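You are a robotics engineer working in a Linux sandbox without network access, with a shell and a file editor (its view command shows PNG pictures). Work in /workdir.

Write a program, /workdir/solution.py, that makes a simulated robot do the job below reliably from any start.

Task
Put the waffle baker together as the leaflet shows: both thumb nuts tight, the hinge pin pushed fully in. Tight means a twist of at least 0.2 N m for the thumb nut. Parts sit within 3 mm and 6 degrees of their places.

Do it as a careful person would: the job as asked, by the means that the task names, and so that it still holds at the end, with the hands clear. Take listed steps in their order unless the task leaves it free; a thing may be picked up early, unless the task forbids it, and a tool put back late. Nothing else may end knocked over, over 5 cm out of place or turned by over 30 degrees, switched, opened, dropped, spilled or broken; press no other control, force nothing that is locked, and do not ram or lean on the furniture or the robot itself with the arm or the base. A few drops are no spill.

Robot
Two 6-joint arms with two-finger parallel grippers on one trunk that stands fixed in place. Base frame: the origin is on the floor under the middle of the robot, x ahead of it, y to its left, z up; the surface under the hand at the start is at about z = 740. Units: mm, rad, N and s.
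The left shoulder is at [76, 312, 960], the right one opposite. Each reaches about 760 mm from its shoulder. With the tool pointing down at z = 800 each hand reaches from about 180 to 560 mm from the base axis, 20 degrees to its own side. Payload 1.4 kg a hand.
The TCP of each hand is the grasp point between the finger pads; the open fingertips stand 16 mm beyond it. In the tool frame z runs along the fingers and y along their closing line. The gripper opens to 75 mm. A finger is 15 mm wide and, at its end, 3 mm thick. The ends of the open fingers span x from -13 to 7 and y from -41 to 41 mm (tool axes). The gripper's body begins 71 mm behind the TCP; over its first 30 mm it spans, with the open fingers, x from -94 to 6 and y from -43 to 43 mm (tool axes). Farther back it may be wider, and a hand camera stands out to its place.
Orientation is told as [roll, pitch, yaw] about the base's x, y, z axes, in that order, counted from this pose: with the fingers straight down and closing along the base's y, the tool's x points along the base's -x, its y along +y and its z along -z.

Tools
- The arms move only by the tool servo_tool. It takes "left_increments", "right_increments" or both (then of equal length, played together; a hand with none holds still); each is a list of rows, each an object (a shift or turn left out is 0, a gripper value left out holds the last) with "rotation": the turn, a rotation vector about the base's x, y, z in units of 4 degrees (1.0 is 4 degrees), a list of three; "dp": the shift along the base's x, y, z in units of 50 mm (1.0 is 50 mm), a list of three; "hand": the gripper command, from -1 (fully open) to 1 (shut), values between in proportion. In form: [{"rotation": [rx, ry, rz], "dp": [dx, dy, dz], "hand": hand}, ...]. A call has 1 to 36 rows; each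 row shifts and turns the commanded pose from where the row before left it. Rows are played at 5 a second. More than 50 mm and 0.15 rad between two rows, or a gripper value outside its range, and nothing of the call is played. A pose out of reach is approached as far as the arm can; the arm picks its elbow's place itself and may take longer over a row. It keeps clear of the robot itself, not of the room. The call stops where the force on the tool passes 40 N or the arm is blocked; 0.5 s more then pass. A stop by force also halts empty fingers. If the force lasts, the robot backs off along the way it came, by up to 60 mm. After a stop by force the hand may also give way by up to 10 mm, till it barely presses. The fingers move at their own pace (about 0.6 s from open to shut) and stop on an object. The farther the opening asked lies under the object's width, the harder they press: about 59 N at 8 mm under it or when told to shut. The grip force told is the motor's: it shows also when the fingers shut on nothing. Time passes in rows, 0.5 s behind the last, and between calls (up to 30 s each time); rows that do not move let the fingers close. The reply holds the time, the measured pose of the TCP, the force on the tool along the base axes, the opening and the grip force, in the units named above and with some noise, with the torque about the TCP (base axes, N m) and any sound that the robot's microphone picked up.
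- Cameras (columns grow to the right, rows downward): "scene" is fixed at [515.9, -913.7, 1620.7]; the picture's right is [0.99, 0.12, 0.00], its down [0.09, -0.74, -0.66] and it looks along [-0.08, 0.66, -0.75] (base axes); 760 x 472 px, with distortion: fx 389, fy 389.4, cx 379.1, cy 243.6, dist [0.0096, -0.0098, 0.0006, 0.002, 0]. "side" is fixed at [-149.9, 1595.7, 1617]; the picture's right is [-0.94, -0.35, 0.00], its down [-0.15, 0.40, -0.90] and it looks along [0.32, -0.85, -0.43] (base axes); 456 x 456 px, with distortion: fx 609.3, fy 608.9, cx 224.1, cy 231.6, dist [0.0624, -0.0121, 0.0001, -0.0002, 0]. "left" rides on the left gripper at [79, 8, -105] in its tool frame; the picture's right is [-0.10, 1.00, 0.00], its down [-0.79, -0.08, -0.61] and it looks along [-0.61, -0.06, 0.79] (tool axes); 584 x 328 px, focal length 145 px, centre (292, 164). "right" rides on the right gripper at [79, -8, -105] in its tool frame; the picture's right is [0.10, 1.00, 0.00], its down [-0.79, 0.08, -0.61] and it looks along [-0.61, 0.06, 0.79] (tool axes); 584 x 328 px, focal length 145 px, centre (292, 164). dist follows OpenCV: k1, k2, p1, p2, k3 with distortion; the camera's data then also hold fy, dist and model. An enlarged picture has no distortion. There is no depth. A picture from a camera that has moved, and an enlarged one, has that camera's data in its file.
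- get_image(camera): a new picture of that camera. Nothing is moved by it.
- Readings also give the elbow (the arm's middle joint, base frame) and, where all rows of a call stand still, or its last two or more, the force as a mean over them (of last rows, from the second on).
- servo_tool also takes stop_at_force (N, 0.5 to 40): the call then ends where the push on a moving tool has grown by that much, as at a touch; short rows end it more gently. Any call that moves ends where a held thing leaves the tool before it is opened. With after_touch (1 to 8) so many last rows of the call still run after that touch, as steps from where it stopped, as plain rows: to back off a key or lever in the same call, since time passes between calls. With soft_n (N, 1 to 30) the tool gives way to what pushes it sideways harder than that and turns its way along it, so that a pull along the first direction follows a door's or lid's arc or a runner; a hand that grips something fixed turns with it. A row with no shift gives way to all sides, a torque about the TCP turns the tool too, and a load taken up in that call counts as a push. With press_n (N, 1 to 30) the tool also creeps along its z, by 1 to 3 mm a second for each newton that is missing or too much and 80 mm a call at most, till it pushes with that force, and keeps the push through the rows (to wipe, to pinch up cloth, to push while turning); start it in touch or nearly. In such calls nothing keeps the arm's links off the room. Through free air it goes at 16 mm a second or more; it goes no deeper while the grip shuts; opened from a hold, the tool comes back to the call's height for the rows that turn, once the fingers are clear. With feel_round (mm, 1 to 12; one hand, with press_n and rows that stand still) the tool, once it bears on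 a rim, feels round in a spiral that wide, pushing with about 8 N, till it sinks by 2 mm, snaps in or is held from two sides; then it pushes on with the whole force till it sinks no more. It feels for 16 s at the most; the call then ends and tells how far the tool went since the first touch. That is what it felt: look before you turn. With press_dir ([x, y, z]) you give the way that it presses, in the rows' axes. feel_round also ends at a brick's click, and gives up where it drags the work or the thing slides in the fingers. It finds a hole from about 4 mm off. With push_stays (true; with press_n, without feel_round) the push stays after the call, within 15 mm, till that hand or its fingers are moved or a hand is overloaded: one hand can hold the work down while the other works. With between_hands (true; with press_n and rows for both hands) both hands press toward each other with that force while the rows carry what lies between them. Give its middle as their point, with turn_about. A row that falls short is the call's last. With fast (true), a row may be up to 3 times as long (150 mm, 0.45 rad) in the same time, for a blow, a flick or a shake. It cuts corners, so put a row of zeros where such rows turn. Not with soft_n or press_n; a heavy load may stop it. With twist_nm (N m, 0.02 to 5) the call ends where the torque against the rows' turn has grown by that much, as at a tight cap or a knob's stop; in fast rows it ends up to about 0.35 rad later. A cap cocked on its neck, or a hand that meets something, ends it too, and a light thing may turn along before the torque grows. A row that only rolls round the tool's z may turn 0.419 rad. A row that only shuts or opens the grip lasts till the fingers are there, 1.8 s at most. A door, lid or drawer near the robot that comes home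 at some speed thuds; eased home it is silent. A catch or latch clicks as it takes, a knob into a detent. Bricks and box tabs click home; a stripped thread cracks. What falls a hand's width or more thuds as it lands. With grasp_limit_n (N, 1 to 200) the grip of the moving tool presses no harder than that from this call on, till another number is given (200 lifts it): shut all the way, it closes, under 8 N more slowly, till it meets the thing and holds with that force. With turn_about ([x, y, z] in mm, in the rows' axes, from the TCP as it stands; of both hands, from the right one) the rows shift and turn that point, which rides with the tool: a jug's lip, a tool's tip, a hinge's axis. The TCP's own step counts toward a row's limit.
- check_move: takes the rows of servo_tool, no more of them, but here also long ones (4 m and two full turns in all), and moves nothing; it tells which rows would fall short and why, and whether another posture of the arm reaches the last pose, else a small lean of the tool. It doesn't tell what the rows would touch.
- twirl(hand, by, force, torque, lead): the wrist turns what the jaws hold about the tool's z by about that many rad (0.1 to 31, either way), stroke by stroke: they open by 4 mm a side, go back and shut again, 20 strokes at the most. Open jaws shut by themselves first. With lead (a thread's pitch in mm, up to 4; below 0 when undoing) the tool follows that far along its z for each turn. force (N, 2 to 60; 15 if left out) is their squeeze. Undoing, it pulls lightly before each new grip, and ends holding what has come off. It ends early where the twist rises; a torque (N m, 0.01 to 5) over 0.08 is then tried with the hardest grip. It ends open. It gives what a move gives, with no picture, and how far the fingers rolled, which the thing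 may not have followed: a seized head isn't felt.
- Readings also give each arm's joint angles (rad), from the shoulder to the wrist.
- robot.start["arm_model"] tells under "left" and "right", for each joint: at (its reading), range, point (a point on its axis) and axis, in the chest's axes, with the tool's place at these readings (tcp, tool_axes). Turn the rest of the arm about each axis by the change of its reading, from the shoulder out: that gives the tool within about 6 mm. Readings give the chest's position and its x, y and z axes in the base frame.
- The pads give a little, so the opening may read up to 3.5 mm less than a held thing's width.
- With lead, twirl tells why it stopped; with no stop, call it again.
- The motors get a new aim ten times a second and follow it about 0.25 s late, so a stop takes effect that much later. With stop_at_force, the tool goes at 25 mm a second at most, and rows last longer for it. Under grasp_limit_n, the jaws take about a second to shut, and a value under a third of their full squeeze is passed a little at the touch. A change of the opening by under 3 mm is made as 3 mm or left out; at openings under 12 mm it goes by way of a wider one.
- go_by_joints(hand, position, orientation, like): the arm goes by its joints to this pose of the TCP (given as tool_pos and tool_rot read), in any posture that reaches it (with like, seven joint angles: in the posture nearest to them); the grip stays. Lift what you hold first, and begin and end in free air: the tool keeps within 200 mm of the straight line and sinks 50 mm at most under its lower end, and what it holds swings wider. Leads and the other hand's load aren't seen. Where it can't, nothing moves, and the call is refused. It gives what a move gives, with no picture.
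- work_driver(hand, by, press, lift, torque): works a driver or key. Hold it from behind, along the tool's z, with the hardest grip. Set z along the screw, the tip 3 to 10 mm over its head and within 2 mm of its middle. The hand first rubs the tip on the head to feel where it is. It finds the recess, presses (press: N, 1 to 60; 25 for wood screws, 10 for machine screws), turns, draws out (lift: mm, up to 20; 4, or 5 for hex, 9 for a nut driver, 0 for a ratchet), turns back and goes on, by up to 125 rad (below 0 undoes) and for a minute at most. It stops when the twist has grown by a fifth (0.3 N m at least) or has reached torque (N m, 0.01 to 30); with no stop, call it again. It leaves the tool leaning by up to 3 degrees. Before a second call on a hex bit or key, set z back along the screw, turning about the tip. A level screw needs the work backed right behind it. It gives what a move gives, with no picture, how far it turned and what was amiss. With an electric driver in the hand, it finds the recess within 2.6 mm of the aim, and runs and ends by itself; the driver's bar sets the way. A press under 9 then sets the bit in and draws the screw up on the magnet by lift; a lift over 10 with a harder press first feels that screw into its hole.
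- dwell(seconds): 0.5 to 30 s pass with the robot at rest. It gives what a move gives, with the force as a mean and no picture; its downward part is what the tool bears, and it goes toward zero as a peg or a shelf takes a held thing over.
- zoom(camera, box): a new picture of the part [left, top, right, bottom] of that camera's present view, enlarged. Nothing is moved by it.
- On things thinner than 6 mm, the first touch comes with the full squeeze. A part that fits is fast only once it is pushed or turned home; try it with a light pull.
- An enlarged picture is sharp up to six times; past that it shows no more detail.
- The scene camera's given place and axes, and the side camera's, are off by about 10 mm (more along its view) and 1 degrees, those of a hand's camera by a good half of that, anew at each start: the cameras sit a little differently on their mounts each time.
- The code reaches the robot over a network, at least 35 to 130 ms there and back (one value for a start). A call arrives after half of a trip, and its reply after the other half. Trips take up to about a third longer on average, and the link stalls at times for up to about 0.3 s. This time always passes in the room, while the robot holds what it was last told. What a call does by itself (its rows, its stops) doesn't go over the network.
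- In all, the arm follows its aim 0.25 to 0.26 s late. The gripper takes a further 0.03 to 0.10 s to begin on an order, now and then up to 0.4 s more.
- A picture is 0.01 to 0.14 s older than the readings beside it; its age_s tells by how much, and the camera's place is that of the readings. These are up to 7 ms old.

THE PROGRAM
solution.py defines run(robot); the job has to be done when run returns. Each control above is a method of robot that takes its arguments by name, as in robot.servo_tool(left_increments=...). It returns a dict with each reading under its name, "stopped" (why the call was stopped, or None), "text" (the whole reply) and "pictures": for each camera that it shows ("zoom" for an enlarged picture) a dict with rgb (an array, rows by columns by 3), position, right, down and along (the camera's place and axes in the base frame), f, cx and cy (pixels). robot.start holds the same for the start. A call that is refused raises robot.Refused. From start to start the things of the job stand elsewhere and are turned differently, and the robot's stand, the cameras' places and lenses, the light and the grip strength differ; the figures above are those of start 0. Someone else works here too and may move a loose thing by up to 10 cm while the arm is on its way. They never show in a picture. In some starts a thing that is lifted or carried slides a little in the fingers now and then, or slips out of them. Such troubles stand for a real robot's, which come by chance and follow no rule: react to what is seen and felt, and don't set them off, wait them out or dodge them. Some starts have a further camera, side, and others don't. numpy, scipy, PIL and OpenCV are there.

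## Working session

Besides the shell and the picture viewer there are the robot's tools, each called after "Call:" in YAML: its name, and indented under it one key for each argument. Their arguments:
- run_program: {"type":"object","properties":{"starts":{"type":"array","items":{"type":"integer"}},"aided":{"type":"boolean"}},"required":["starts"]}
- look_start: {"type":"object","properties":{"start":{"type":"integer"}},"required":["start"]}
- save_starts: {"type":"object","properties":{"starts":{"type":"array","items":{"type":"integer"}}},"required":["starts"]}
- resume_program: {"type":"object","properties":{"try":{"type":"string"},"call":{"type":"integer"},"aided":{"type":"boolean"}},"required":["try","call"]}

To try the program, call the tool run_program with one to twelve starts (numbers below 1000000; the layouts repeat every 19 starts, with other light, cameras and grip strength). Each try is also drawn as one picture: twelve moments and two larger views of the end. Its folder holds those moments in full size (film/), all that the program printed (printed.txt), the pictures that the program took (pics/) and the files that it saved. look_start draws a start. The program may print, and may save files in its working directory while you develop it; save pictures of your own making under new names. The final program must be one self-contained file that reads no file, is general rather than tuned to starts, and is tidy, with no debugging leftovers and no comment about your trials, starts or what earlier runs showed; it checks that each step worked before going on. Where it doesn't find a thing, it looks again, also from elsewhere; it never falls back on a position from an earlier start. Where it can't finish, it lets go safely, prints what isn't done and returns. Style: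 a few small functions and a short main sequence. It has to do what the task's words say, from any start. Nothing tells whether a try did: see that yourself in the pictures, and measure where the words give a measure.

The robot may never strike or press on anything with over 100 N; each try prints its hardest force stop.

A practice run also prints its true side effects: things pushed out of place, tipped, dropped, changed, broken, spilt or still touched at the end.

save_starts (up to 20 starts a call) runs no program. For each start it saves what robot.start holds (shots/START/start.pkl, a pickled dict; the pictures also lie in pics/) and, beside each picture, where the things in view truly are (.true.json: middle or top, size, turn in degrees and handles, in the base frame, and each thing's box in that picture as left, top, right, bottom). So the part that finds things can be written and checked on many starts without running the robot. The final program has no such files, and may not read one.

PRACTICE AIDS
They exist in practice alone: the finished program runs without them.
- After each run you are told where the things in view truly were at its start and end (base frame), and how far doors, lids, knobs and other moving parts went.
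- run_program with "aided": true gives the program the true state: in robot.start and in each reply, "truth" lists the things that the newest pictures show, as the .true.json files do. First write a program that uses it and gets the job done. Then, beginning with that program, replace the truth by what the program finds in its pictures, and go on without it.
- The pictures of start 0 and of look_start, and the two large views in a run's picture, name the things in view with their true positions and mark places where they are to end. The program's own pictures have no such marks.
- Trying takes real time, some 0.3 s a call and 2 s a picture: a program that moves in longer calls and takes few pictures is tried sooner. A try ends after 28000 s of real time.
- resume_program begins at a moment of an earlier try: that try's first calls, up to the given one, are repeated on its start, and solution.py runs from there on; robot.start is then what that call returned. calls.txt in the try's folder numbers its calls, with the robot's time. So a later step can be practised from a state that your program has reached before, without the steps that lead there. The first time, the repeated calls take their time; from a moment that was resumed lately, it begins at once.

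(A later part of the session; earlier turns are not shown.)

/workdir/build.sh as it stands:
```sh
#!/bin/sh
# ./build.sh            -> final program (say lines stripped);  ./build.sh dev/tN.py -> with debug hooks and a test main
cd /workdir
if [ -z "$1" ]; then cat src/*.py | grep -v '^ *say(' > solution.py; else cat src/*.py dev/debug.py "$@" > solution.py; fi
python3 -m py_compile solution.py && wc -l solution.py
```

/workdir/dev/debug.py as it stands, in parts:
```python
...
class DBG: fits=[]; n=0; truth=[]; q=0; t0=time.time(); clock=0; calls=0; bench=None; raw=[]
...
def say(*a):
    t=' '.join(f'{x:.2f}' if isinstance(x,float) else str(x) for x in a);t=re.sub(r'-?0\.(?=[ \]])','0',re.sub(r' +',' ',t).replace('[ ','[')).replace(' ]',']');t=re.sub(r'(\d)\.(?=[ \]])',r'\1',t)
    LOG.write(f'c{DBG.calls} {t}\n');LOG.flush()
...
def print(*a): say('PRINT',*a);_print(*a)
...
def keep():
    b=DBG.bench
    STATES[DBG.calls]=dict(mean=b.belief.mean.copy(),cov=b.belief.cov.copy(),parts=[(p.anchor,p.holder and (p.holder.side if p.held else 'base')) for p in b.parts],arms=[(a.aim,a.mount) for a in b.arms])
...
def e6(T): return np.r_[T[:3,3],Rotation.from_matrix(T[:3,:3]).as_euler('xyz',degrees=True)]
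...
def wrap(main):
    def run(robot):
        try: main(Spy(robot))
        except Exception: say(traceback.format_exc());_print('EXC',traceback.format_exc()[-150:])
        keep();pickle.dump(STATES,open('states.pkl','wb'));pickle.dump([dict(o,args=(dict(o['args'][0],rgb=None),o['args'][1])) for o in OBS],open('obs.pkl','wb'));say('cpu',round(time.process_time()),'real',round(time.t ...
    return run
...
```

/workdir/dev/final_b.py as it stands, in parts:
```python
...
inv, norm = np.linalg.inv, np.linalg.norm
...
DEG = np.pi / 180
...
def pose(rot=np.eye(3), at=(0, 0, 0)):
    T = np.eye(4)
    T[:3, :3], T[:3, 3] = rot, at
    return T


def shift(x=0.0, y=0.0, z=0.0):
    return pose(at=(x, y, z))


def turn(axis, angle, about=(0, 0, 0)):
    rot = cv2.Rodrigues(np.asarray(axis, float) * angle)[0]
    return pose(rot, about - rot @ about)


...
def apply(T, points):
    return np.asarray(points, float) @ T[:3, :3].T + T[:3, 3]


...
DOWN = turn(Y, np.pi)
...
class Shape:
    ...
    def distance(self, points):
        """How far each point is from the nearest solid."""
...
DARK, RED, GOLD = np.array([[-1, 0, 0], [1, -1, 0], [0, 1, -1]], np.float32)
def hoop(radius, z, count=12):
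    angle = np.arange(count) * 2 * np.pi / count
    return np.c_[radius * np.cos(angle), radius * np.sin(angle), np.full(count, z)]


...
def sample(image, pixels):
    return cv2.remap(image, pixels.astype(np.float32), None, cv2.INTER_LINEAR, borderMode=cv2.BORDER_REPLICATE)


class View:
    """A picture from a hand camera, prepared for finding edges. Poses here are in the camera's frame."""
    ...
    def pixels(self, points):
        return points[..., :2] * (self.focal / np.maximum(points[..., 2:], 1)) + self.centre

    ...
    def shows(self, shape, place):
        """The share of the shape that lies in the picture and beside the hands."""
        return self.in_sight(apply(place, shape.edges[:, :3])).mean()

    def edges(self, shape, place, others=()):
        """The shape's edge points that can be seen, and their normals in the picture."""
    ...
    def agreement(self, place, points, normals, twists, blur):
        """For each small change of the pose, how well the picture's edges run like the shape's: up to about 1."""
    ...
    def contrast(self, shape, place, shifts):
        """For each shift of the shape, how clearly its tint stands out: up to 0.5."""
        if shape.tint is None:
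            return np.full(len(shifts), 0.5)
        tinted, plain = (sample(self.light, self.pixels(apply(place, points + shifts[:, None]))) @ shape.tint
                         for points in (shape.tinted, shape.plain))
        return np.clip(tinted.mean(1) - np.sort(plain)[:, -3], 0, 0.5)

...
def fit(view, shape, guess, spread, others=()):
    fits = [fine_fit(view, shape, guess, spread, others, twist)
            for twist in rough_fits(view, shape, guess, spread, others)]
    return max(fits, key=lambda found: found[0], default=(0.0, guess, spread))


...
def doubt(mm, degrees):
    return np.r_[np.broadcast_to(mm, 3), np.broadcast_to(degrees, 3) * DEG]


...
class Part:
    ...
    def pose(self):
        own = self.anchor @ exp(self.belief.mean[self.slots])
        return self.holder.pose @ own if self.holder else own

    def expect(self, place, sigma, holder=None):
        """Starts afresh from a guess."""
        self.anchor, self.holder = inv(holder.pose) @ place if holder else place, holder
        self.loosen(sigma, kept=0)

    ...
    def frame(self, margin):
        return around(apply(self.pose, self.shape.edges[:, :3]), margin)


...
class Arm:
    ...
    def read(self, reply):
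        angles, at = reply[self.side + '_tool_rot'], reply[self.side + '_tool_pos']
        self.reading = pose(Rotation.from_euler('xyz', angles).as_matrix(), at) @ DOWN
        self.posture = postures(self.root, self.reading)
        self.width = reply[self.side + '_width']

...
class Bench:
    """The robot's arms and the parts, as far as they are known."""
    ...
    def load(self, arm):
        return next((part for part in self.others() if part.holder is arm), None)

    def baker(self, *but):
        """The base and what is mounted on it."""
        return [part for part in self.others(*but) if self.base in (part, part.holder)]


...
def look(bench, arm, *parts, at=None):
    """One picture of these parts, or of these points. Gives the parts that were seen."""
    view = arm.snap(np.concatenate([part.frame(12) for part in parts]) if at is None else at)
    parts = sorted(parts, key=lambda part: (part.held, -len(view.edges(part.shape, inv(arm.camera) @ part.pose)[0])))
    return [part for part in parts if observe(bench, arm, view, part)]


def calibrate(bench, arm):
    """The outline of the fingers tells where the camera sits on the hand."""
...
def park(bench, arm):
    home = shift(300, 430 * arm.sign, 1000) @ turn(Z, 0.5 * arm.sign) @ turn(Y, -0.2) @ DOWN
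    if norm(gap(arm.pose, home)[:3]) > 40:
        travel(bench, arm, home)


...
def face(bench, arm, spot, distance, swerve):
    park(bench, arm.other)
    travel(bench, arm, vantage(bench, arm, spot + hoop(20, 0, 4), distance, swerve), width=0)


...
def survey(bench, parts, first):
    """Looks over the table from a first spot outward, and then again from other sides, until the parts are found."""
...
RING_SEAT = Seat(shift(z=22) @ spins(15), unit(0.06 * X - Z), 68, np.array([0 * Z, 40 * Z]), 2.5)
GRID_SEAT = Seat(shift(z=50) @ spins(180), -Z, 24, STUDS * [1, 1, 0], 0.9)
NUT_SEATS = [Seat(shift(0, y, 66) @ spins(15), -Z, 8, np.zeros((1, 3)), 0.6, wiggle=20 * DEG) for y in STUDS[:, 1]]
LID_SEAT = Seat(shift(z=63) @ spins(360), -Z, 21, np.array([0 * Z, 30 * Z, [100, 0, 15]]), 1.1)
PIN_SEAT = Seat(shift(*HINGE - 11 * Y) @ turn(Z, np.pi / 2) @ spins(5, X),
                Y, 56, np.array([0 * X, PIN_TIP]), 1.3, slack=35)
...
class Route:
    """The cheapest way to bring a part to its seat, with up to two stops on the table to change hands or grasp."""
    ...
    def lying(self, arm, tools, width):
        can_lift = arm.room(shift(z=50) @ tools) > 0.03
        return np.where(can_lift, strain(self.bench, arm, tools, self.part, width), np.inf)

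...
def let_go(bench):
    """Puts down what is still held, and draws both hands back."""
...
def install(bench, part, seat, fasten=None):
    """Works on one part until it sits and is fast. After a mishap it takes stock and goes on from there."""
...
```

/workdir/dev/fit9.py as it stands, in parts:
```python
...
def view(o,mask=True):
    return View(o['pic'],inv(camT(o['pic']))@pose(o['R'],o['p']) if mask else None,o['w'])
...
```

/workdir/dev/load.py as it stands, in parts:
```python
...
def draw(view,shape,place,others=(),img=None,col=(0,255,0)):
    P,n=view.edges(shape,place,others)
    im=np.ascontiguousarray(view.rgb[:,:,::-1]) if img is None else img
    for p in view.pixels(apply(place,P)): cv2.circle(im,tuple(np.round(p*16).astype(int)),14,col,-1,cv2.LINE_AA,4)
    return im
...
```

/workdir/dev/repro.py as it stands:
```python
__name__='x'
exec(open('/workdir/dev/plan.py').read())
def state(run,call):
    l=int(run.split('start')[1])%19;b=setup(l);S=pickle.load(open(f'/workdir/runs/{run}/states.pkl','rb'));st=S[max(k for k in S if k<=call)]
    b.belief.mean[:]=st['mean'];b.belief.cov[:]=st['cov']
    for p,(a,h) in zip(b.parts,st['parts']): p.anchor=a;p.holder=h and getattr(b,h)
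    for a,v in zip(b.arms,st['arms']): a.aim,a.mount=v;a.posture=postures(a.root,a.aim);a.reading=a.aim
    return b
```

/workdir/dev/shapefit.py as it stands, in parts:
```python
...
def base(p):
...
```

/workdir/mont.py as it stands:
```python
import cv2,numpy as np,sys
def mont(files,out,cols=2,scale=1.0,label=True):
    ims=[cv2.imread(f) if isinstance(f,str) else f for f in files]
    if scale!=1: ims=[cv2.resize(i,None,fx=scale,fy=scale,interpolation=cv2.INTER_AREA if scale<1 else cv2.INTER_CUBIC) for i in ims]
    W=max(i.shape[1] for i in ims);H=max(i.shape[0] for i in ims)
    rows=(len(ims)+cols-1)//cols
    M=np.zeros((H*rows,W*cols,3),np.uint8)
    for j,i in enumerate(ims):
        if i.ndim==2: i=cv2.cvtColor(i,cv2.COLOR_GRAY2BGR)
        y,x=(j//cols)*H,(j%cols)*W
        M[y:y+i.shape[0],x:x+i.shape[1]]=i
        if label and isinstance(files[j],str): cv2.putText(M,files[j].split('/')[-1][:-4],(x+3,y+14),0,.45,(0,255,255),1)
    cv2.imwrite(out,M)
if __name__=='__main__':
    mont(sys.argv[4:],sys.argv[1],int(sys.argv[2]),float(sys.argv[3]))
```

```bash
cd /workdir; cat > dev/t14.py <<'EOF'

_cand=candidate
CANDS=[]
def candidate(bench,view,camera,part,cells):
    r=_cand(bench,view,camera,part,cells);keep();say('CAND',view.no,r[0],e6(r[1]));CANDS.append((DBG.calls,view.no,view.args,camera,cells));pickle.dump(CANDS,open('cands.pkl','wb'));return r
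def run(robot):
    robot.start=dict(robot.start);robot.start['pictures']={s:robot.get_image(camera=s)['pictures'][s] for s in('left','right')}
    bench=Bench(robot)
    for arm in bench.arms: park(bench,arm);calibrate(bench,arm)
    bench.base.expect(shift(506,-81,740)@turn(Z,-4*DEG),doubt((3,3,.3),(.2,.2,1)))
    for q,seat in zip([bench.ring,bench.grid,*bench.nuts,bench.lid],[RING_SEAT,GRID_SEAT,*NUT_SEATS,LID_SEAT]): q.expect(bench.base.pose@shift(z=-5.8*(q.name=='nut'))@seat.goals[0],doubt(1,1),bench.base)
    for arm,sw in((bench.right,0),(bench.right,25),(bench.left,0),(bench.left,-25)):
        face(bench,arm,bench.base.pose[:3,3],420,sw);look(bench,arm,*bench.baker(),at=bench.base.frame(60))
    pin=bench.pin;pin.mishaps=1
    survey(bench,[pin],(300,40))
    say('KNOWN',pin.known)
    if pin.known: install(bench,pin,PIN_SEAT,push_home)
    let_go(bench)
run=wrap(run)
EOF
./build.sh dev/t14.py
```

```text
1579 solution.py
```

Call:
resume_program:
  try: "041_start57010"
  call: 610

```text
start 57010: the program ran to its end; ended at 1611 s after 161 calls; force stops 0; side effects: none; picture: runs/042_start57010/film.png
truly, at the start (base frame, mm): waffle baker base middle [490.0, -80.0, 784.0], turned -94.0 degrees; drip ring middle [492.0, 148.0, 750.0], turned -96.0 degrees; waffle grid middle [384.0, -556.0, 749.0], turned -29.0 degrees; waffle baker lid middle [461.0, -330.0, 770.0], turned -79.0 degrees; hinge pin middle [401.0, 420.0, 753.0], turned 11.0 degrees; thumb nut middle [289.0, 97.0, 749.0], turned 177.0 degrees; thumb nut middle [644.0, 124.0, 749.0], turned -162.0 degrees; small parts board middle [432.0, 360.0, 748.0], turned -106.0 degrees; letter l tile middle [347.0, -787.0, 775.0], turned -95.0 degrees; letter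 f tile middle [417.0, -793.0, 775.0], turned -95.0 degrees; letter l tile middle [342.0, -843.0, 775.0], turned -95.0 degrees; letter a tile middle [487.0, -800.0, 775.0], turned -95.0 degrees; letter h tile middle [412.0, -849.0, 775.0], turned -95.0 degrees
truly, at the end (base frame, mm): waffle baker base middle [490.0, -80.0, 784.0], turned -94.0 degrees; drip ring middle [506.0, -80.0, 772.0], turned -145.0 degrees; waffle grid middle [506.0, -81.0, 799.0], turned 86.0 degrees; waffle baker lid middle [521.0, -82.0, 833.0], turned -94.0 degrees; hinge pin middle [343.0, -87.0, 747.0], turned 83.0 degrees; thumb nut middle [499.0, -181.0, 809.0], turned 126.0 degrees; thumb nut middle [513.0, 19.0, 809.0], turned 137.0 degrees; small parts board middle [432.0, 360.0, 748.0], turned -106.0 degrees; letter l tile middle [347.0, -787.0, 775.0], turned -95.0 degrees; letter f tile middle [417.0, -793.0, 775.0], turned -95.0 degrees
```

```bash
cd /workdir && grep -E 'CAND|KNOWN' runs/042_start57010/log.txt | grep -v ' 0 \[0 0 0' | cut -c1-90 | head; python3 mont.py v/a.png 2 1 runs/042_start57010/o009.jpg runs/042_start57010/o011.jpg
```

```text
c21 CAND 9 0.24 [367.7 36.8 771.6 -0.2 6.9 -93.6]
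c23 CAND 10 0.22 [362.5 42.5 749.6 -0.4 11.4 -87.1]
c28 CAND 12 0.28 [360 -65 749.6 -0.2 5 -99]
c35 CAND 15 0.23 [570 35 749.6 0.4 9.2 -9.1]
c38 CAND 16 0.24 [360 -52.5 749.6 0 9.1 82.3]
c47 CAND 19 0.16 [517.5 37.5 749.6 -0.1 1.7 173.7]
c50 CAND 20 0.24 [387.5 -200 749.6 0.1 5.6 -4.4]
c52 CAND 21 0.22 [597.5 -210 749.6 0 2.5 173.2]
c55 CAND 22 0.27 [145 320 749.6 0 4.6 -94]
c57 CAND 23 0.20 [615 32.5 749.6 0.4 4.8 178.4]
```

View /workdir/v/a.png

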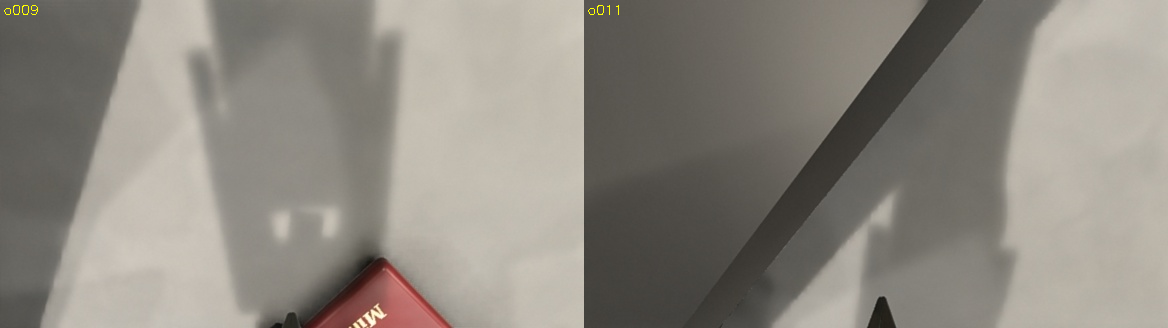

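```bash
cd /workdir && python3 mont.py v/a.png 2 1 runs/042_start57010/o012.jpg runs/042_start57010/o016.jpg; cat > dev/x4.py <<'EOF'
exec(open('/workdir/dev/repro.py').read())
np.set_printoptions(precision=2)
run='042_start57010';C=pickle.load(open(f'/workdir/runs/{run}/cands.pkl','rb'));Zs=sorted(glob.glob(f'/workdir/runs/{run}/pics/*_zoom.png'),key=lambda f:int(f.split('/')[-1].split('_')[0]))
true=shift(343,-87,747)@turn(Z,263*DEG)@turn(Y,5.3*DEG)@shift(-28)
for call,no,args,cam,cells in C:
    v=View(*args);b=state(run,call);p=b.pin;p.mishaps=1;p.anchor=None
    if v.shows(p.shape,inv(cam)@true)<.5: continue
    q,T,_=fit(v,p.shape,inv(cam)@true,np.diag(doubt((6,6,9),4)**2))
    tin,pl=(sample(v.light,v.pixels(apply(T,P))[None])[0]@p.shape.tint for P in(p.shape.tinted,p.shape.plain))
    r=candidate(b,v,cam,p,cells)
    print(no,'q',round(q,2),'shows',round(v.shows(p.shape,T),2),'contrast',v.contrast(p.shape,T,np.zeros((1,3))),'cell',norm(cells-true[:2,3],axis=1).min().round(),np.sort(tin.mean()-pl)[:7],'->',round(r[0],2),e6(r[1]))
EOF
python3 dev/x4.py
```

```text
10 q 0.38 shows 0.81 contrast [0.14] cell 34.0 [-0.17 -0.13  0.14  0.35  0.36  0.48  0.51] -> 0.22 [362, 42, 750, 0, 11, -87]
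12 q 0.34 shows 1.0 contrast [0.19] cell 34.0 [-0.18 -0.02  0.19  0.23  0.24  0.47  0.48] -> 0.26 [360, -75, 750, 0, 7, 75]
15 q 0.47 shows 0.77 contrast [0.29] cell 4.0 [0.14 0.27 0.29 0.58 0.59 0.66 0.7 ] -> 0.24 [355, -55, 750, 0, 2, 81]
20 q 0.37 shows 1.0 contrast [0.13] cell 63.0 [-0.18 -0.07  0.13  0.22  0.26  0.38  0.51] -> 0.25 [378, -198, 750, 0, 7, -4]
21 q 0.25 shows 0.71 contrast [0.] cell 39.0 [-0.32 -0.3  -0.05 -0.04  0.14  0.17  0.25] -> 0.22 [598, -210, 750, 0, 2, 173]
39 q 0.3 shows 1.0 contrast [0.] cell 34.0 [-0.47 -0.2  -0.18  0.05  0.12  0.15  0.24] -> 0.1 [360, -58, 750, 0, 4, -75]
42 q 0.41 shows 1.0 contrast [0.5] cell 4.0 [0.25 0.51 0.58 0.58 0.75 0.83 0.85] -> 0.29 [352, -55, 750, 0, 5, -103]
43 q 0.24 shows 1.0 contrast [0.31] cell 8.0 [0.18 0.24 0.31 0.52 0.6  0.61 0.62] -> 0.18 [363, -55, 750, 0, 7, 82]
48 q 0.42 shows 1.0 contrast [0.15] cell 63.0 [-0.15 -0.12  0.15  0.26  0.27  0.39  0.55] -> 0.19 [402, -195, 750, 0, 2, 175]
```

View /workdir/v/a.png

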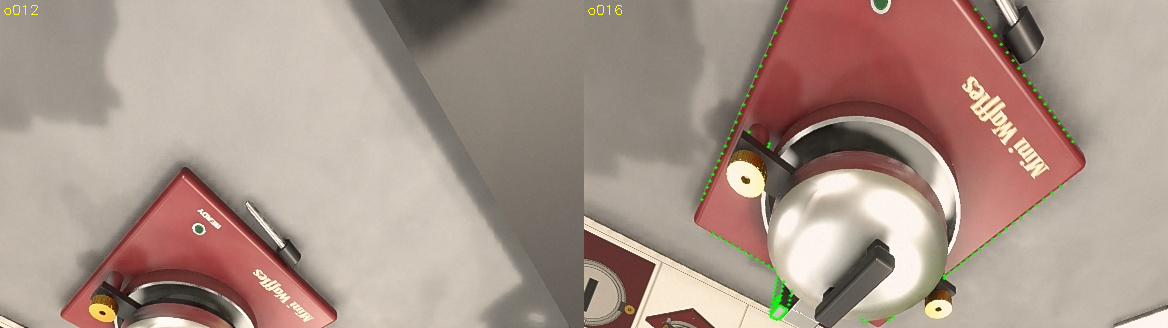

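```bash
cd /workdir && cat >> dev/x4.py <<'EOF'
    if no in(12,42,43,39):
        im=draw(v,p.shape,T);c=v.pixels(apply(T,[28,0,0]));h=int(60*v.focal/T[2,3]);cv2.imwrite(f'v/c{no}.png',cv2.resize(cv2.getRectSubPix(im,(2*h,2*h),tuple(map(float,c))),(320,320),interpolation=cv2.INTER_CUBIC))
EOF
python3 dev/x4.py >/dev/null; python3 mont.py v/a.png 4 1 v/c12.png v/c39.png v/c42.png v/c43.png
```

```text
(no output)
```

View /workdir/v/a.png

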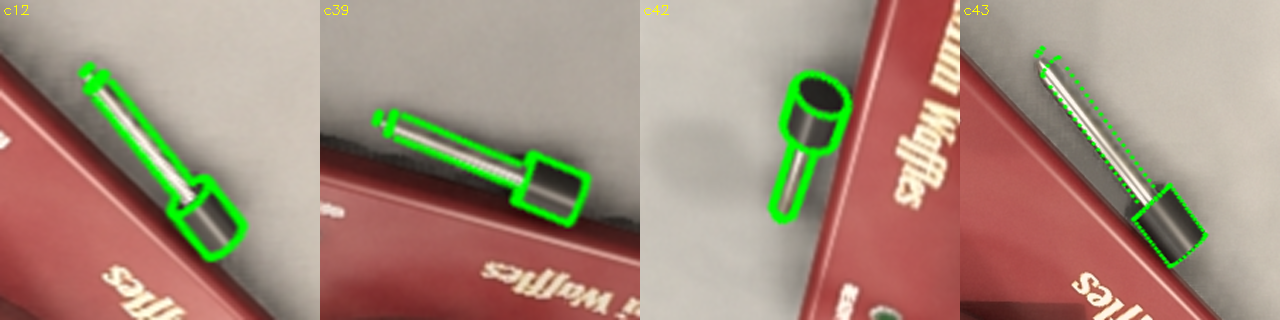

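```bash
cd /workdir && cat > dev/x5.py <<'EOF'
exec(open('/workdir/dev/repro.py').read())
np.set_printoptions(precision=2)
run='042_start57010';C=pickle.load(open(f'/workdir/runs/{run}/cands.pkl','rb'))
true=shift(343,-87,747)@turn(Z,263*DEG)@turn(Y,5.3*DEG)@shift(-28)
_fit=fit;F=[]
def fit(v,s,g,sp,o=()): r=_fit(v,s,g,sp,o);F.append((g,r));return r
rows=[]
for call,no,args,cam,cells in C:
    v=View(*args);b=state(run,call);p=b.pin;p.mishaps=1;p.anchor=None;F.clear()
    candidate(b,v,cam,p,cells)
    if v.shows(p.shape,inv(cam)@true)>.9: fit(v,p.shape,inv(cam)@true,np.diag(doubt((6,6,9),4)**2));n=len(F)-1
    else: n=99
    for i,(g,(q,T,_)) in enumerate(F):
        if q<.2 or v.shows(p.shape,T)<.95: continue
        ok=all(norm(v.pixels(apply(T,m))-v.pixels(apply(inv(cam)@true,m)))*T[2,3]/v.focal<10 for m in([0,0,0],[60,0,0]))
        P,N=v.edges(p.shape,T);sh=v.agreement(T,P,N,np.outer([-25,25],np.eye(6)[0]),0)
        dark=lambda pts:sample(v.light,v.pixels(apply(T,pts))[None])[0]@DARK
        tin=np.median(dark(hoop(5.5,0,12)));ax=tin-dark(np.array([[x,y,0] for x in(-17,-22) for y in(-4,0,4)])).mean();fr=tin-dark(np.array([[x,y,0] for x in(20,25) for y in(-6,-2,0,2,6)])).mean()
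        rows.append((ok,i==n,no,q,v.contrast(p.shape,T,np.zeros((1,3)))[0],b.base.shape.distance(apply(inv(b.base.pose)@cam@g,[0,0,0])),*sh,ax,fr))
rows.sort(key=lambda r:(-r[0],-r[3]));last=None;k=0
for r in rows:
    if (r[2],round(r[3],2))!=last and k<34: print(int(r[0]),'*' if r[1] else ' ',r[2],np.array(r[3:]));k+=1
    last=(r[2],round(r[3],2))
print('false with ax>.25:',[(r[2],np.array(r[3:])) for r in rows if not r[0] and min(r[-2:])>.25][:6])
p.expect(true,doubt(1,1))
try: r=Route(b,p,PIN_SEAT);print(r.arm.side,r.grasps.thickness,e6(r.grasp@DOWN),r.lying(r.arm,(true@r.grasp)[None],r.grasps.opening))
except Trouble as e: print(e)
EOF
python3 dev/x5.py
```

```text
1 * 48 [ 0.42  0.14 21.81  0.07  0.18  0.49  0.68]
1 * 42 [ 0.41  0.5  21.52  0.12  0.06  0.03  0.56]
1   10 [ 0.38  0.06 20.48  0.07  0.07 -0.02  0.47]
1   42 [ 0.36  0.5  15.83  0.08 -0.01  0.02  0.59]
0 * 20 [ 0.37  0.13 18.67  0.05  0.12  0.19  0.41]
0   51 [0.37 0.   2.15 0.37 0.35 0.03 0.01]
0   47 [0.36 0.   1.01 0.35 0.34 0.01 0.02]
0   19 [0.35 0.03 0.99 0.38 0.37 0.08 0.11]
0   51 [0.35 0.   1.86 0.37 0.37 0.04 0.02]
0   51 [0.34 0.   2.66 0.39 0.18 0.01 0.05]
0   12 [0.34 0.23 3.96 0.14 0.17 0.21 0.36]
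0   37 [0.34 0.   2.38 0.31 0.35 0.03 0.07]
0   57 [  0.34   0.5  516.98   0.07   0.08   0.7    0.44]
0   23 [0.33 0.   5.97 0.35 0.36 0.06 0.08]
0   55 [  0.33   0.06 477.28   0.1    0.09   0.14   0.02]
0   47 [0.32 0.07 7.61 0.22 0.37 0.27 0.04]
0 * 12 [ 0.32  0.19 18.02  0.07  0.1   0.25  0.48]
0   39 [ 0.32  0.    7.92  0.16  0.07  0.41 -0.07]
0   42 [ 0.32  0.5  15.83 -0.01  0.1   0.58  0.5 ]
0   23 [0.32 0.01 6.94 0.35 0.29 0.08 0.11]
0   48 [ 0.31  0.    8.21  0.18  0.22 -0.    0.09]
0   62 [  0.31   0.19 477.48   0.25   0.22   0.11   0.27]
0   21 [0.31 0.04 7.35 0.25 0.3  0.04 0.11]
0   16 [ 0.31  0.49  5.84  0.18  0.22 -0.19  0.34]
0   20 [ 0.31  0.27 14.81  0.28  0.3  -0.01  0.03]
0   10 [ 0.31  0.13 18.45  0.08  0.08  0.52  0.21]
0   19 [0.3  0.   0.27 0.32 0.18 0.03 0.1 ]
0   62 [  0.3    0.   471.67   0.14   0.22  -0.03  -0.4 ]
0   15 [ 0.3   0.17  4.83  0.3   0.25 -0.03  0.02]
0   20 [ 0.3   0.29 14.95  0.28  0.27  0.07  0.08]
0 * 39 [ 0.3   0.   21.3   0.11  0.06 -0.09  0.23]
0   12 [ 0.3   0.06 16.43  0.12  0.15  0.05  0.05]
0   57 [  0.3    0.5  518.32   0.01   0.13   0.54   0.5 ]
0   51 [ 0.3   0.   -1.12  0.24  0.28 -0.01  0.04]
false with ax>.25: [(57, array([  0.34,   0.5 , 516.98,   0.07,   0.08,   0.7 ,   0.44])), (12, array([ 0.32,  0.19, 18.02,  0.07,  0.1 ,  0.25,  0.48])), (42, array([ 0.32,  0.5 , 15.83, -0.01,  0.1 ,  0.58,  0.5 ])), (57, array([  0.3 ,   0.5 , 518.32,   0.01,   0.13,   0.54,   0.5 ])), (43, array([0.25, 0.5 , 2.82, 0.09, 0.1 , 0.31, 0.35])), (43, array([ 0.25,  0.3 , 21.52,  0.06,  0.05,  0.39,  0.51]))]
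left 7 [23, 0, 12, 0, -10, 0] [0.18]
```

```bash
cd /workdir && cat build.sh && wc -l src/*.py && cat src/60_looking.py && cat src/75_finding.py
```

```text
#!/bin/sh
# ./build.sh            -> final program (say lines stripped);  ./build.sh dev/tN.py -> with debug hooks and a test main
cd /workdir
if [ -z "$1" ]; then cat src/*.py | grep -v '^ *say(' > solution.py; else cat src/*.py dev/debug.py "$@" > solution.py; fi
python3 -m py_compile solution.py && wc -l solution.py
   79 src/00_geometry.py
   45 src/10_kinematics.py
  190 src/20_shapes.py
  155 src/30_vision.py
   87 src/40_belief.py
  135 src/50_arm.py
  146 src/60_looking.py
  106 src/70_planning.py
   82 src/75_finding.py
  145 src/80_routes.py
  153 src/85_handling.py
   88 src/88_screwing.py
   71 src/90_main.py
 1482 total


# ---------------------------------------------------------------- looking for the parts

SMALL = ('nut', 'pin')
ON_PLATE, ON_GRID = 22, 64
# A nut stands upright or, after a fall, leans on its boss and its rim, lies on its side or stands on its head.
LIES = {'nut': [shift(), shift(-8, 0, 6.2) @ turn(Y, 51 * DEG), shift(-12, 0, 13.1) @ turn(Y, 90 * DEG),
                shift(z=19) @ turn(Z, 210 * DEG) @ DOWN],
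        'pin': [shift(z=9.6) @ turn(Y, 5.3 * DEG)]}


def rests(part, step, tumbled):
    """The poses in which a part can lie on the table under the origin, turned in steps of so many degrees."""
    return np.concatenate([shift(z=TABLE) @ spins(step if part.matters[5] or abs(lie[2, 2]) < 0.9 else 360) @ lie
                           for lie in LIES.get(part.name, [shift()])[:4 if tumbled else 1]])


def slide(view, camera, part, places, reach):
    """Slides the part over the table round each of the places. Gives where it matches best for each, the best first."""
    step, blur = (2.5, 1.5) if part.name in SMALL else (4, 3)
    shifts, found = np.array(list(itertools.product(*[np.arange(-reach, reach + 1, step)] * 2, [0]))), []
    for place in places:
        guess, own = inv(camera) @ place, shifts @ place[:3, :3]
        points, normals = view.edges(part.shape, guess)
        if view.shows(part.shape, guess) > 0.6:
            some = slice(None, None, len(points) // 160 + 1)
            merit = view.agreement(guess, points[some], normals[some], np.c_[own, 0 * own], blur)
            merit = merit + 0.6 * view.contrast(part.shape, guess, own)
            found.append((merit.max(), shift(*shifts[merit.argmax()]) @ place))
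    return [place for _, place in sorted(found, key=lambda entry: -entry[0])]


def distinct(places, count):
    kept, lever = [], (40, 0, 40)
    for place in places:
        if len(kept) < count and all(norm(apply(place, lever) - apply(other, lever)) > 20 for other in kept):
            kept.append(place)
    return kept


def level(bench, part, spot):
    """How far over the table a loose part lies at this spot: a small one may have fallen onto the baker."""
    if part.name not in SMALL or not part.mishaps:
        return 0
    x, y, _ = apply(inv(bench.base.pose), spot)
    return ON_GRID if np.hypot(x, y) < 68 else ON_PLATE * (abs(x + 16) < 134 and abs(y) < 118)


def berths(bench, part, eye, peak):
    """Where a part can be, without being hidden, that seems to lie at this peak on the table."""
    middle = np.r_[peak[:2, 3], TABLE + 12]
    for height in (0, ON_PLATE, ON_GRID):
        spot = middle + (eye - middle) * height / (eye - middle)[2]
        hidden = (other.shape.hides(apply(inv(other.pose), [spot]), apply(inv(other.pose), eye), skin=-2)
                  for other in bench.others(part))
        if level(bench, part, spot) == height and not any(hidden):
            yield shift(*spot[:2], height)


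def candidate(bench, view, camera, part, cells):
    """The best match for the part in these cells of the table: its quality and the pose."""
    tumbled, found = part.name == 'nut' and part.mishaps > 0, [(0, shift())]
    coarse = rests(part, {'nut': 45, 'pin': 60, 'board': 90}.get(part.name, 360), tumbled)
    peaks = slide(view, camera, part, [shift(*cell) @ rest for cell in cells for rest in coarse], 30)
    places = [part.pose] if part.known else []
    for berth in distinct((berth for peak in peaks for berth in berths(bench, part, camera[:3, 3], peak)), 4):
        places += distinct(slide(view, camera, part, berth @ rests(part, 6, tumbled), 20), 8 if tumbled else 2)
    for place in places:
        quality, seen, _ = fit(view, part.shape, inv(camera) @ place, np.diag(doubt((6, 6, 9), 4) ** 2))
        whole = view.shows(part.shape, seen) > (0.95 if part.name in SMALL else 0.6)
        sight = unit(gap(camera, place)[:3])
        taken = any(other.name == part.name and norm(np.cross(gap(other.pose, place)[:3], sight)) < 20
                    for other in bench.others(part))
        by_edge = part is bench.pin and bench.base.shape.distance(apply(inv(bench.base.pose), place[:3, 3])) < 18
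        if whole and not taken and view.contrast(part.shape, seen, np.zeros((1, 3))) > 0.15:
            found.append((quality - 0.07 * by_edge, pose((camera @ seen)[:3, :3], place[:3, 3])))
    # A nut that hides its boss has fewer edges to match, and so has to match them better.
    return max(found, key=lambda entry: entry[0] - 0.11 * tumbled * max(entry[1][2, 2], 0))


class Bench:
    """The robot's arms and the parts, as far as they are known."""

    def __init__(self, robot):
        self.robot, self.belief = robot, Belief()
        self.left, self.right = self.arms = [Arm(robot, self.belief, side) for side in ('left', 'right')]
        self.left.other, self.right.other = self.right, self.left
        shapes = [('base', base_shape()), ('board', board_shape()), ('ring', ring_shape()), ('grid', grid_shape()),
                  ('lid', lid_shape()), ('pin', pin_shape()), ('nut', nut_shape()), ('nut', nut_shape())]
        self.parts = [Part(self.belief, *entry) for entry in shapes]
        self.base, self.board, self.ring, self.grid, self.lid, self.pin, *self.nuts = self.parts
        self.fingers = Part(self.belief, 'fingers', None)

    def others(self, *parts):
        return [part for part in self.parts if part.known and part not in parts]

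    def nearest_arm(self, point):
        return self.left if point[1] > 0 else self.right

    def load(self, arm):
        return next((part for part in self.others() if part.holder is arm), None)

    def baker(self, *but):
        """The base and what is mounted on it."""
        return [part for part in self.others(*but) if self.base in (part, part.holder)]


def observe(bench, arm, view, part):
    """Fits a part in a picture, near where it is thought to be, and learns from it. Tells whether it is there."""
    def in_camera():
        return inv(arm.camera) @ part.pose

    def attempt():
        spread = bench.belief.spread(in_camera) + view.bias(part.shape, in_camera(), others)
        return *fit(view, part.shape, in_camera(), spread, others), spread

    others = [(other.shape, inv(arm.camera) @ other.pose) for other in bench.others(part)]
    found, cov = attempt(), bench.belief.cov.copy()
    if found[0] < SURE and part in bench.others(bench.base) and part.holder in (None, arm):
        part.loosen(doubt(4, 10) if part.held else doubt((8, 8, 1), (1, 1, 6)))
        slid = attempt()
        if slid[0] > max(found[0], SEEN) + 0.05:
            found = slid
        else:
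            bench.belief.cov = cov
    if found[0] > SEEN:
        bench.belief.learn(in_camera, *found[1:])
    return found[0] > SEEN


def look(bench, arm, *parts, at=None):
    """One picture of these parts, or of these points. Gives the parts that were seen."""
    view = arm.snap(np.concatenate([part.frame(12) for part in parts]) if at is None else at)
    parts = sorted(parts, key=lambda part: (part.held, -len(view.edges(part.shape, inv(arm.camera) @ part.pose)[0])))
    return [part for part in parts if observe(bench, arm, view, part)]


def calibrate(bench, arm):
    """The outline of the fingers tells where the camera sits on the hand."""
    bench.fingers.expect(arm.pose, doubt(0.7, 0.7), arm)
    for width in (75, 35):
        arm.grip(width)
        bench.fingers.shape = finger_shape(arm.width)
        view = arm.snap(around(apply(arm.pose, bench.fingers.shape.edges[:, :3]), 4), masked=False)
        observe(bench, arm, view, bench.fingers)


# ---------------------------------------------------------------- finding the parts

SPOTS = np.array([(x, side * y, TABLE) for side in (1, -1) for x, y in (
    (530, 60), (500, 260), (520, 500), (320, 500), (330, 300), (330, 90), (640, 200), (640, 420), (430, 620),
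    (180, 70), (180, 230), (180, 390), (190, 560))])


def lay(bench, part, place):
    """Notes that a part lies about there. A small one may lie on the board, or against it, or askew on the baker."""
    axis, board, height = 2 if part.name == 'nut' else 0, bench.board, level(bench, part, place[:3, 3])
    rest = max(rests(part, 2, True), key=lambda rest: rest[:, axis] @ place[:, axis])
    part.expect(shift(*gap(rest, place)[:2], height) @ rest, doubt((8, 8, 0.3), (0.2, 0.2, 5)))
    off_board = board.known and board.shape.distance(apply(inv(board.pose), part.frame(0))).min() > 12
    if height:
        part.loosen(doubt((0, 0, 3), 6))
    elif part.name in SMALL and not off_board:
        part.loosen(doubt((0, 0, 6), (0, 12 * (part is bench.pin), 0)))


def face(bench, arm, spot, distance, swerve):
    park(bench, arm.other)
    travel(bench, arm, vantage(bench, arm, spot + hoop(20, 0, 4), distance, swerve), width=0)


def spot_parts(bench, parts, spot, swerve, distance, reach):
    """Looks at the table round a spot, and notes which of the parts lie there."""
    arm = bench.nearest_arm(spot)
    face(bench, arm, spot, distance, swerve)
    cells = spot + np.array(list(itertools.product(*[np.arange(-300, 301, 60)] * 2, [0])))
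    cells = cells[norm(cells - spot, axis=1) < reach + 30]
    view = arm.snap(spot + np.r_[hoop(reach * (1.4 if bench.base in parts else 0.8), 0), hoop(35, 35)])
    for part in bench.others(*parts):
        if not part.holder and part.name not in SMALL and view.shows(part.shape, inv(arm.camera) @ part.pose) > 0.4:
            observe(bench, arm, view, part)
    for part in parts:
        quality, place = candidate(bench, view, arm.camera, part, cells[:, :2])
        if not part.known or norm(gap(part.pose, place)[:3]) > 0.1:
            lay(bench, part, place)
        if quality < (0.28 if part.name in SMALL else 0.33) or not observe(bench, arm, view, part):
            part.anchor = None


def confirm(bench, part, swerve):
    """Looks again from nearer, straight at the place where the part has just been seen."""
    distance, reach = {'base': (440, 200), 'nut': (200, 55), 'pin': (230, 105)}.get(part.name, (360, 160))
    spot = np.r_[part.pose[:2, 3], TABLE + level(bench, part, part.pose[:3, 3])]
    spot_parts(bench, [part], spot, swerve, distance, reach)


def survey(bench, parts, first):
    """Looks over the table from a first spot outward, and then again from other sides, until the parts are found."""
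    first = np.r_[first[:2], TABLE]
    for swerve, spot in itertools.product((0, -30), sorted([first, *SPOTS], key=lambda spot: norm(spot - first))):
        missing = [part for part in parts if not part.known]
        if missing:
            spot_parts(bench, missing, spot, swerve, *(440, 200) if spot[0] > 310 else (230, 140))
        for part in missing:
            if part.known:
                confirm(bench, part, swerve + 25)


def find_all(bench):
    survey(bench, [bench.base], (540, 10))
    if not bench.base.known:
        raise Trouble('the base is nowhere to be seen')
    survey(bench, [bench.lid, bench.grid], apply(bench.base.pose, (-50, -360, 0)))
    survey(bench, [bench.ring, bench.board, *bench.nuts, bench.pin], apply(bench.base.pose, (-80, 350, 0)))
    bench.nuts.sort(key=lambda nut: -nut.pose[1, 3] if nut.known else 0)
    say('FOUND', [p.name for p in bench.parts if p.known])


def look_again(bench, part, sigma):
    """Looks for a part that may have shifted, ever more widely and from three sides. Tells whether it is there."""
    first, landmarks = bench.nearest_arm(part.pose[:3, 3]), [] if part is bench.base else bench.baker(part)
    for arm, swerve, wider in ((first, 0, 0.3), (first, 25, 1), (first.other, 0, 1)):
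        face(bench, arm, part.pose[:3, 3], 240 if part.name in SMALL else 400, swerve)
        part.loosen(wider * sigma)
        if part in look(bench, arm, *landmarks, part, at=part.frame(20 + wider * sigma[0])):
            return True
    return False
```

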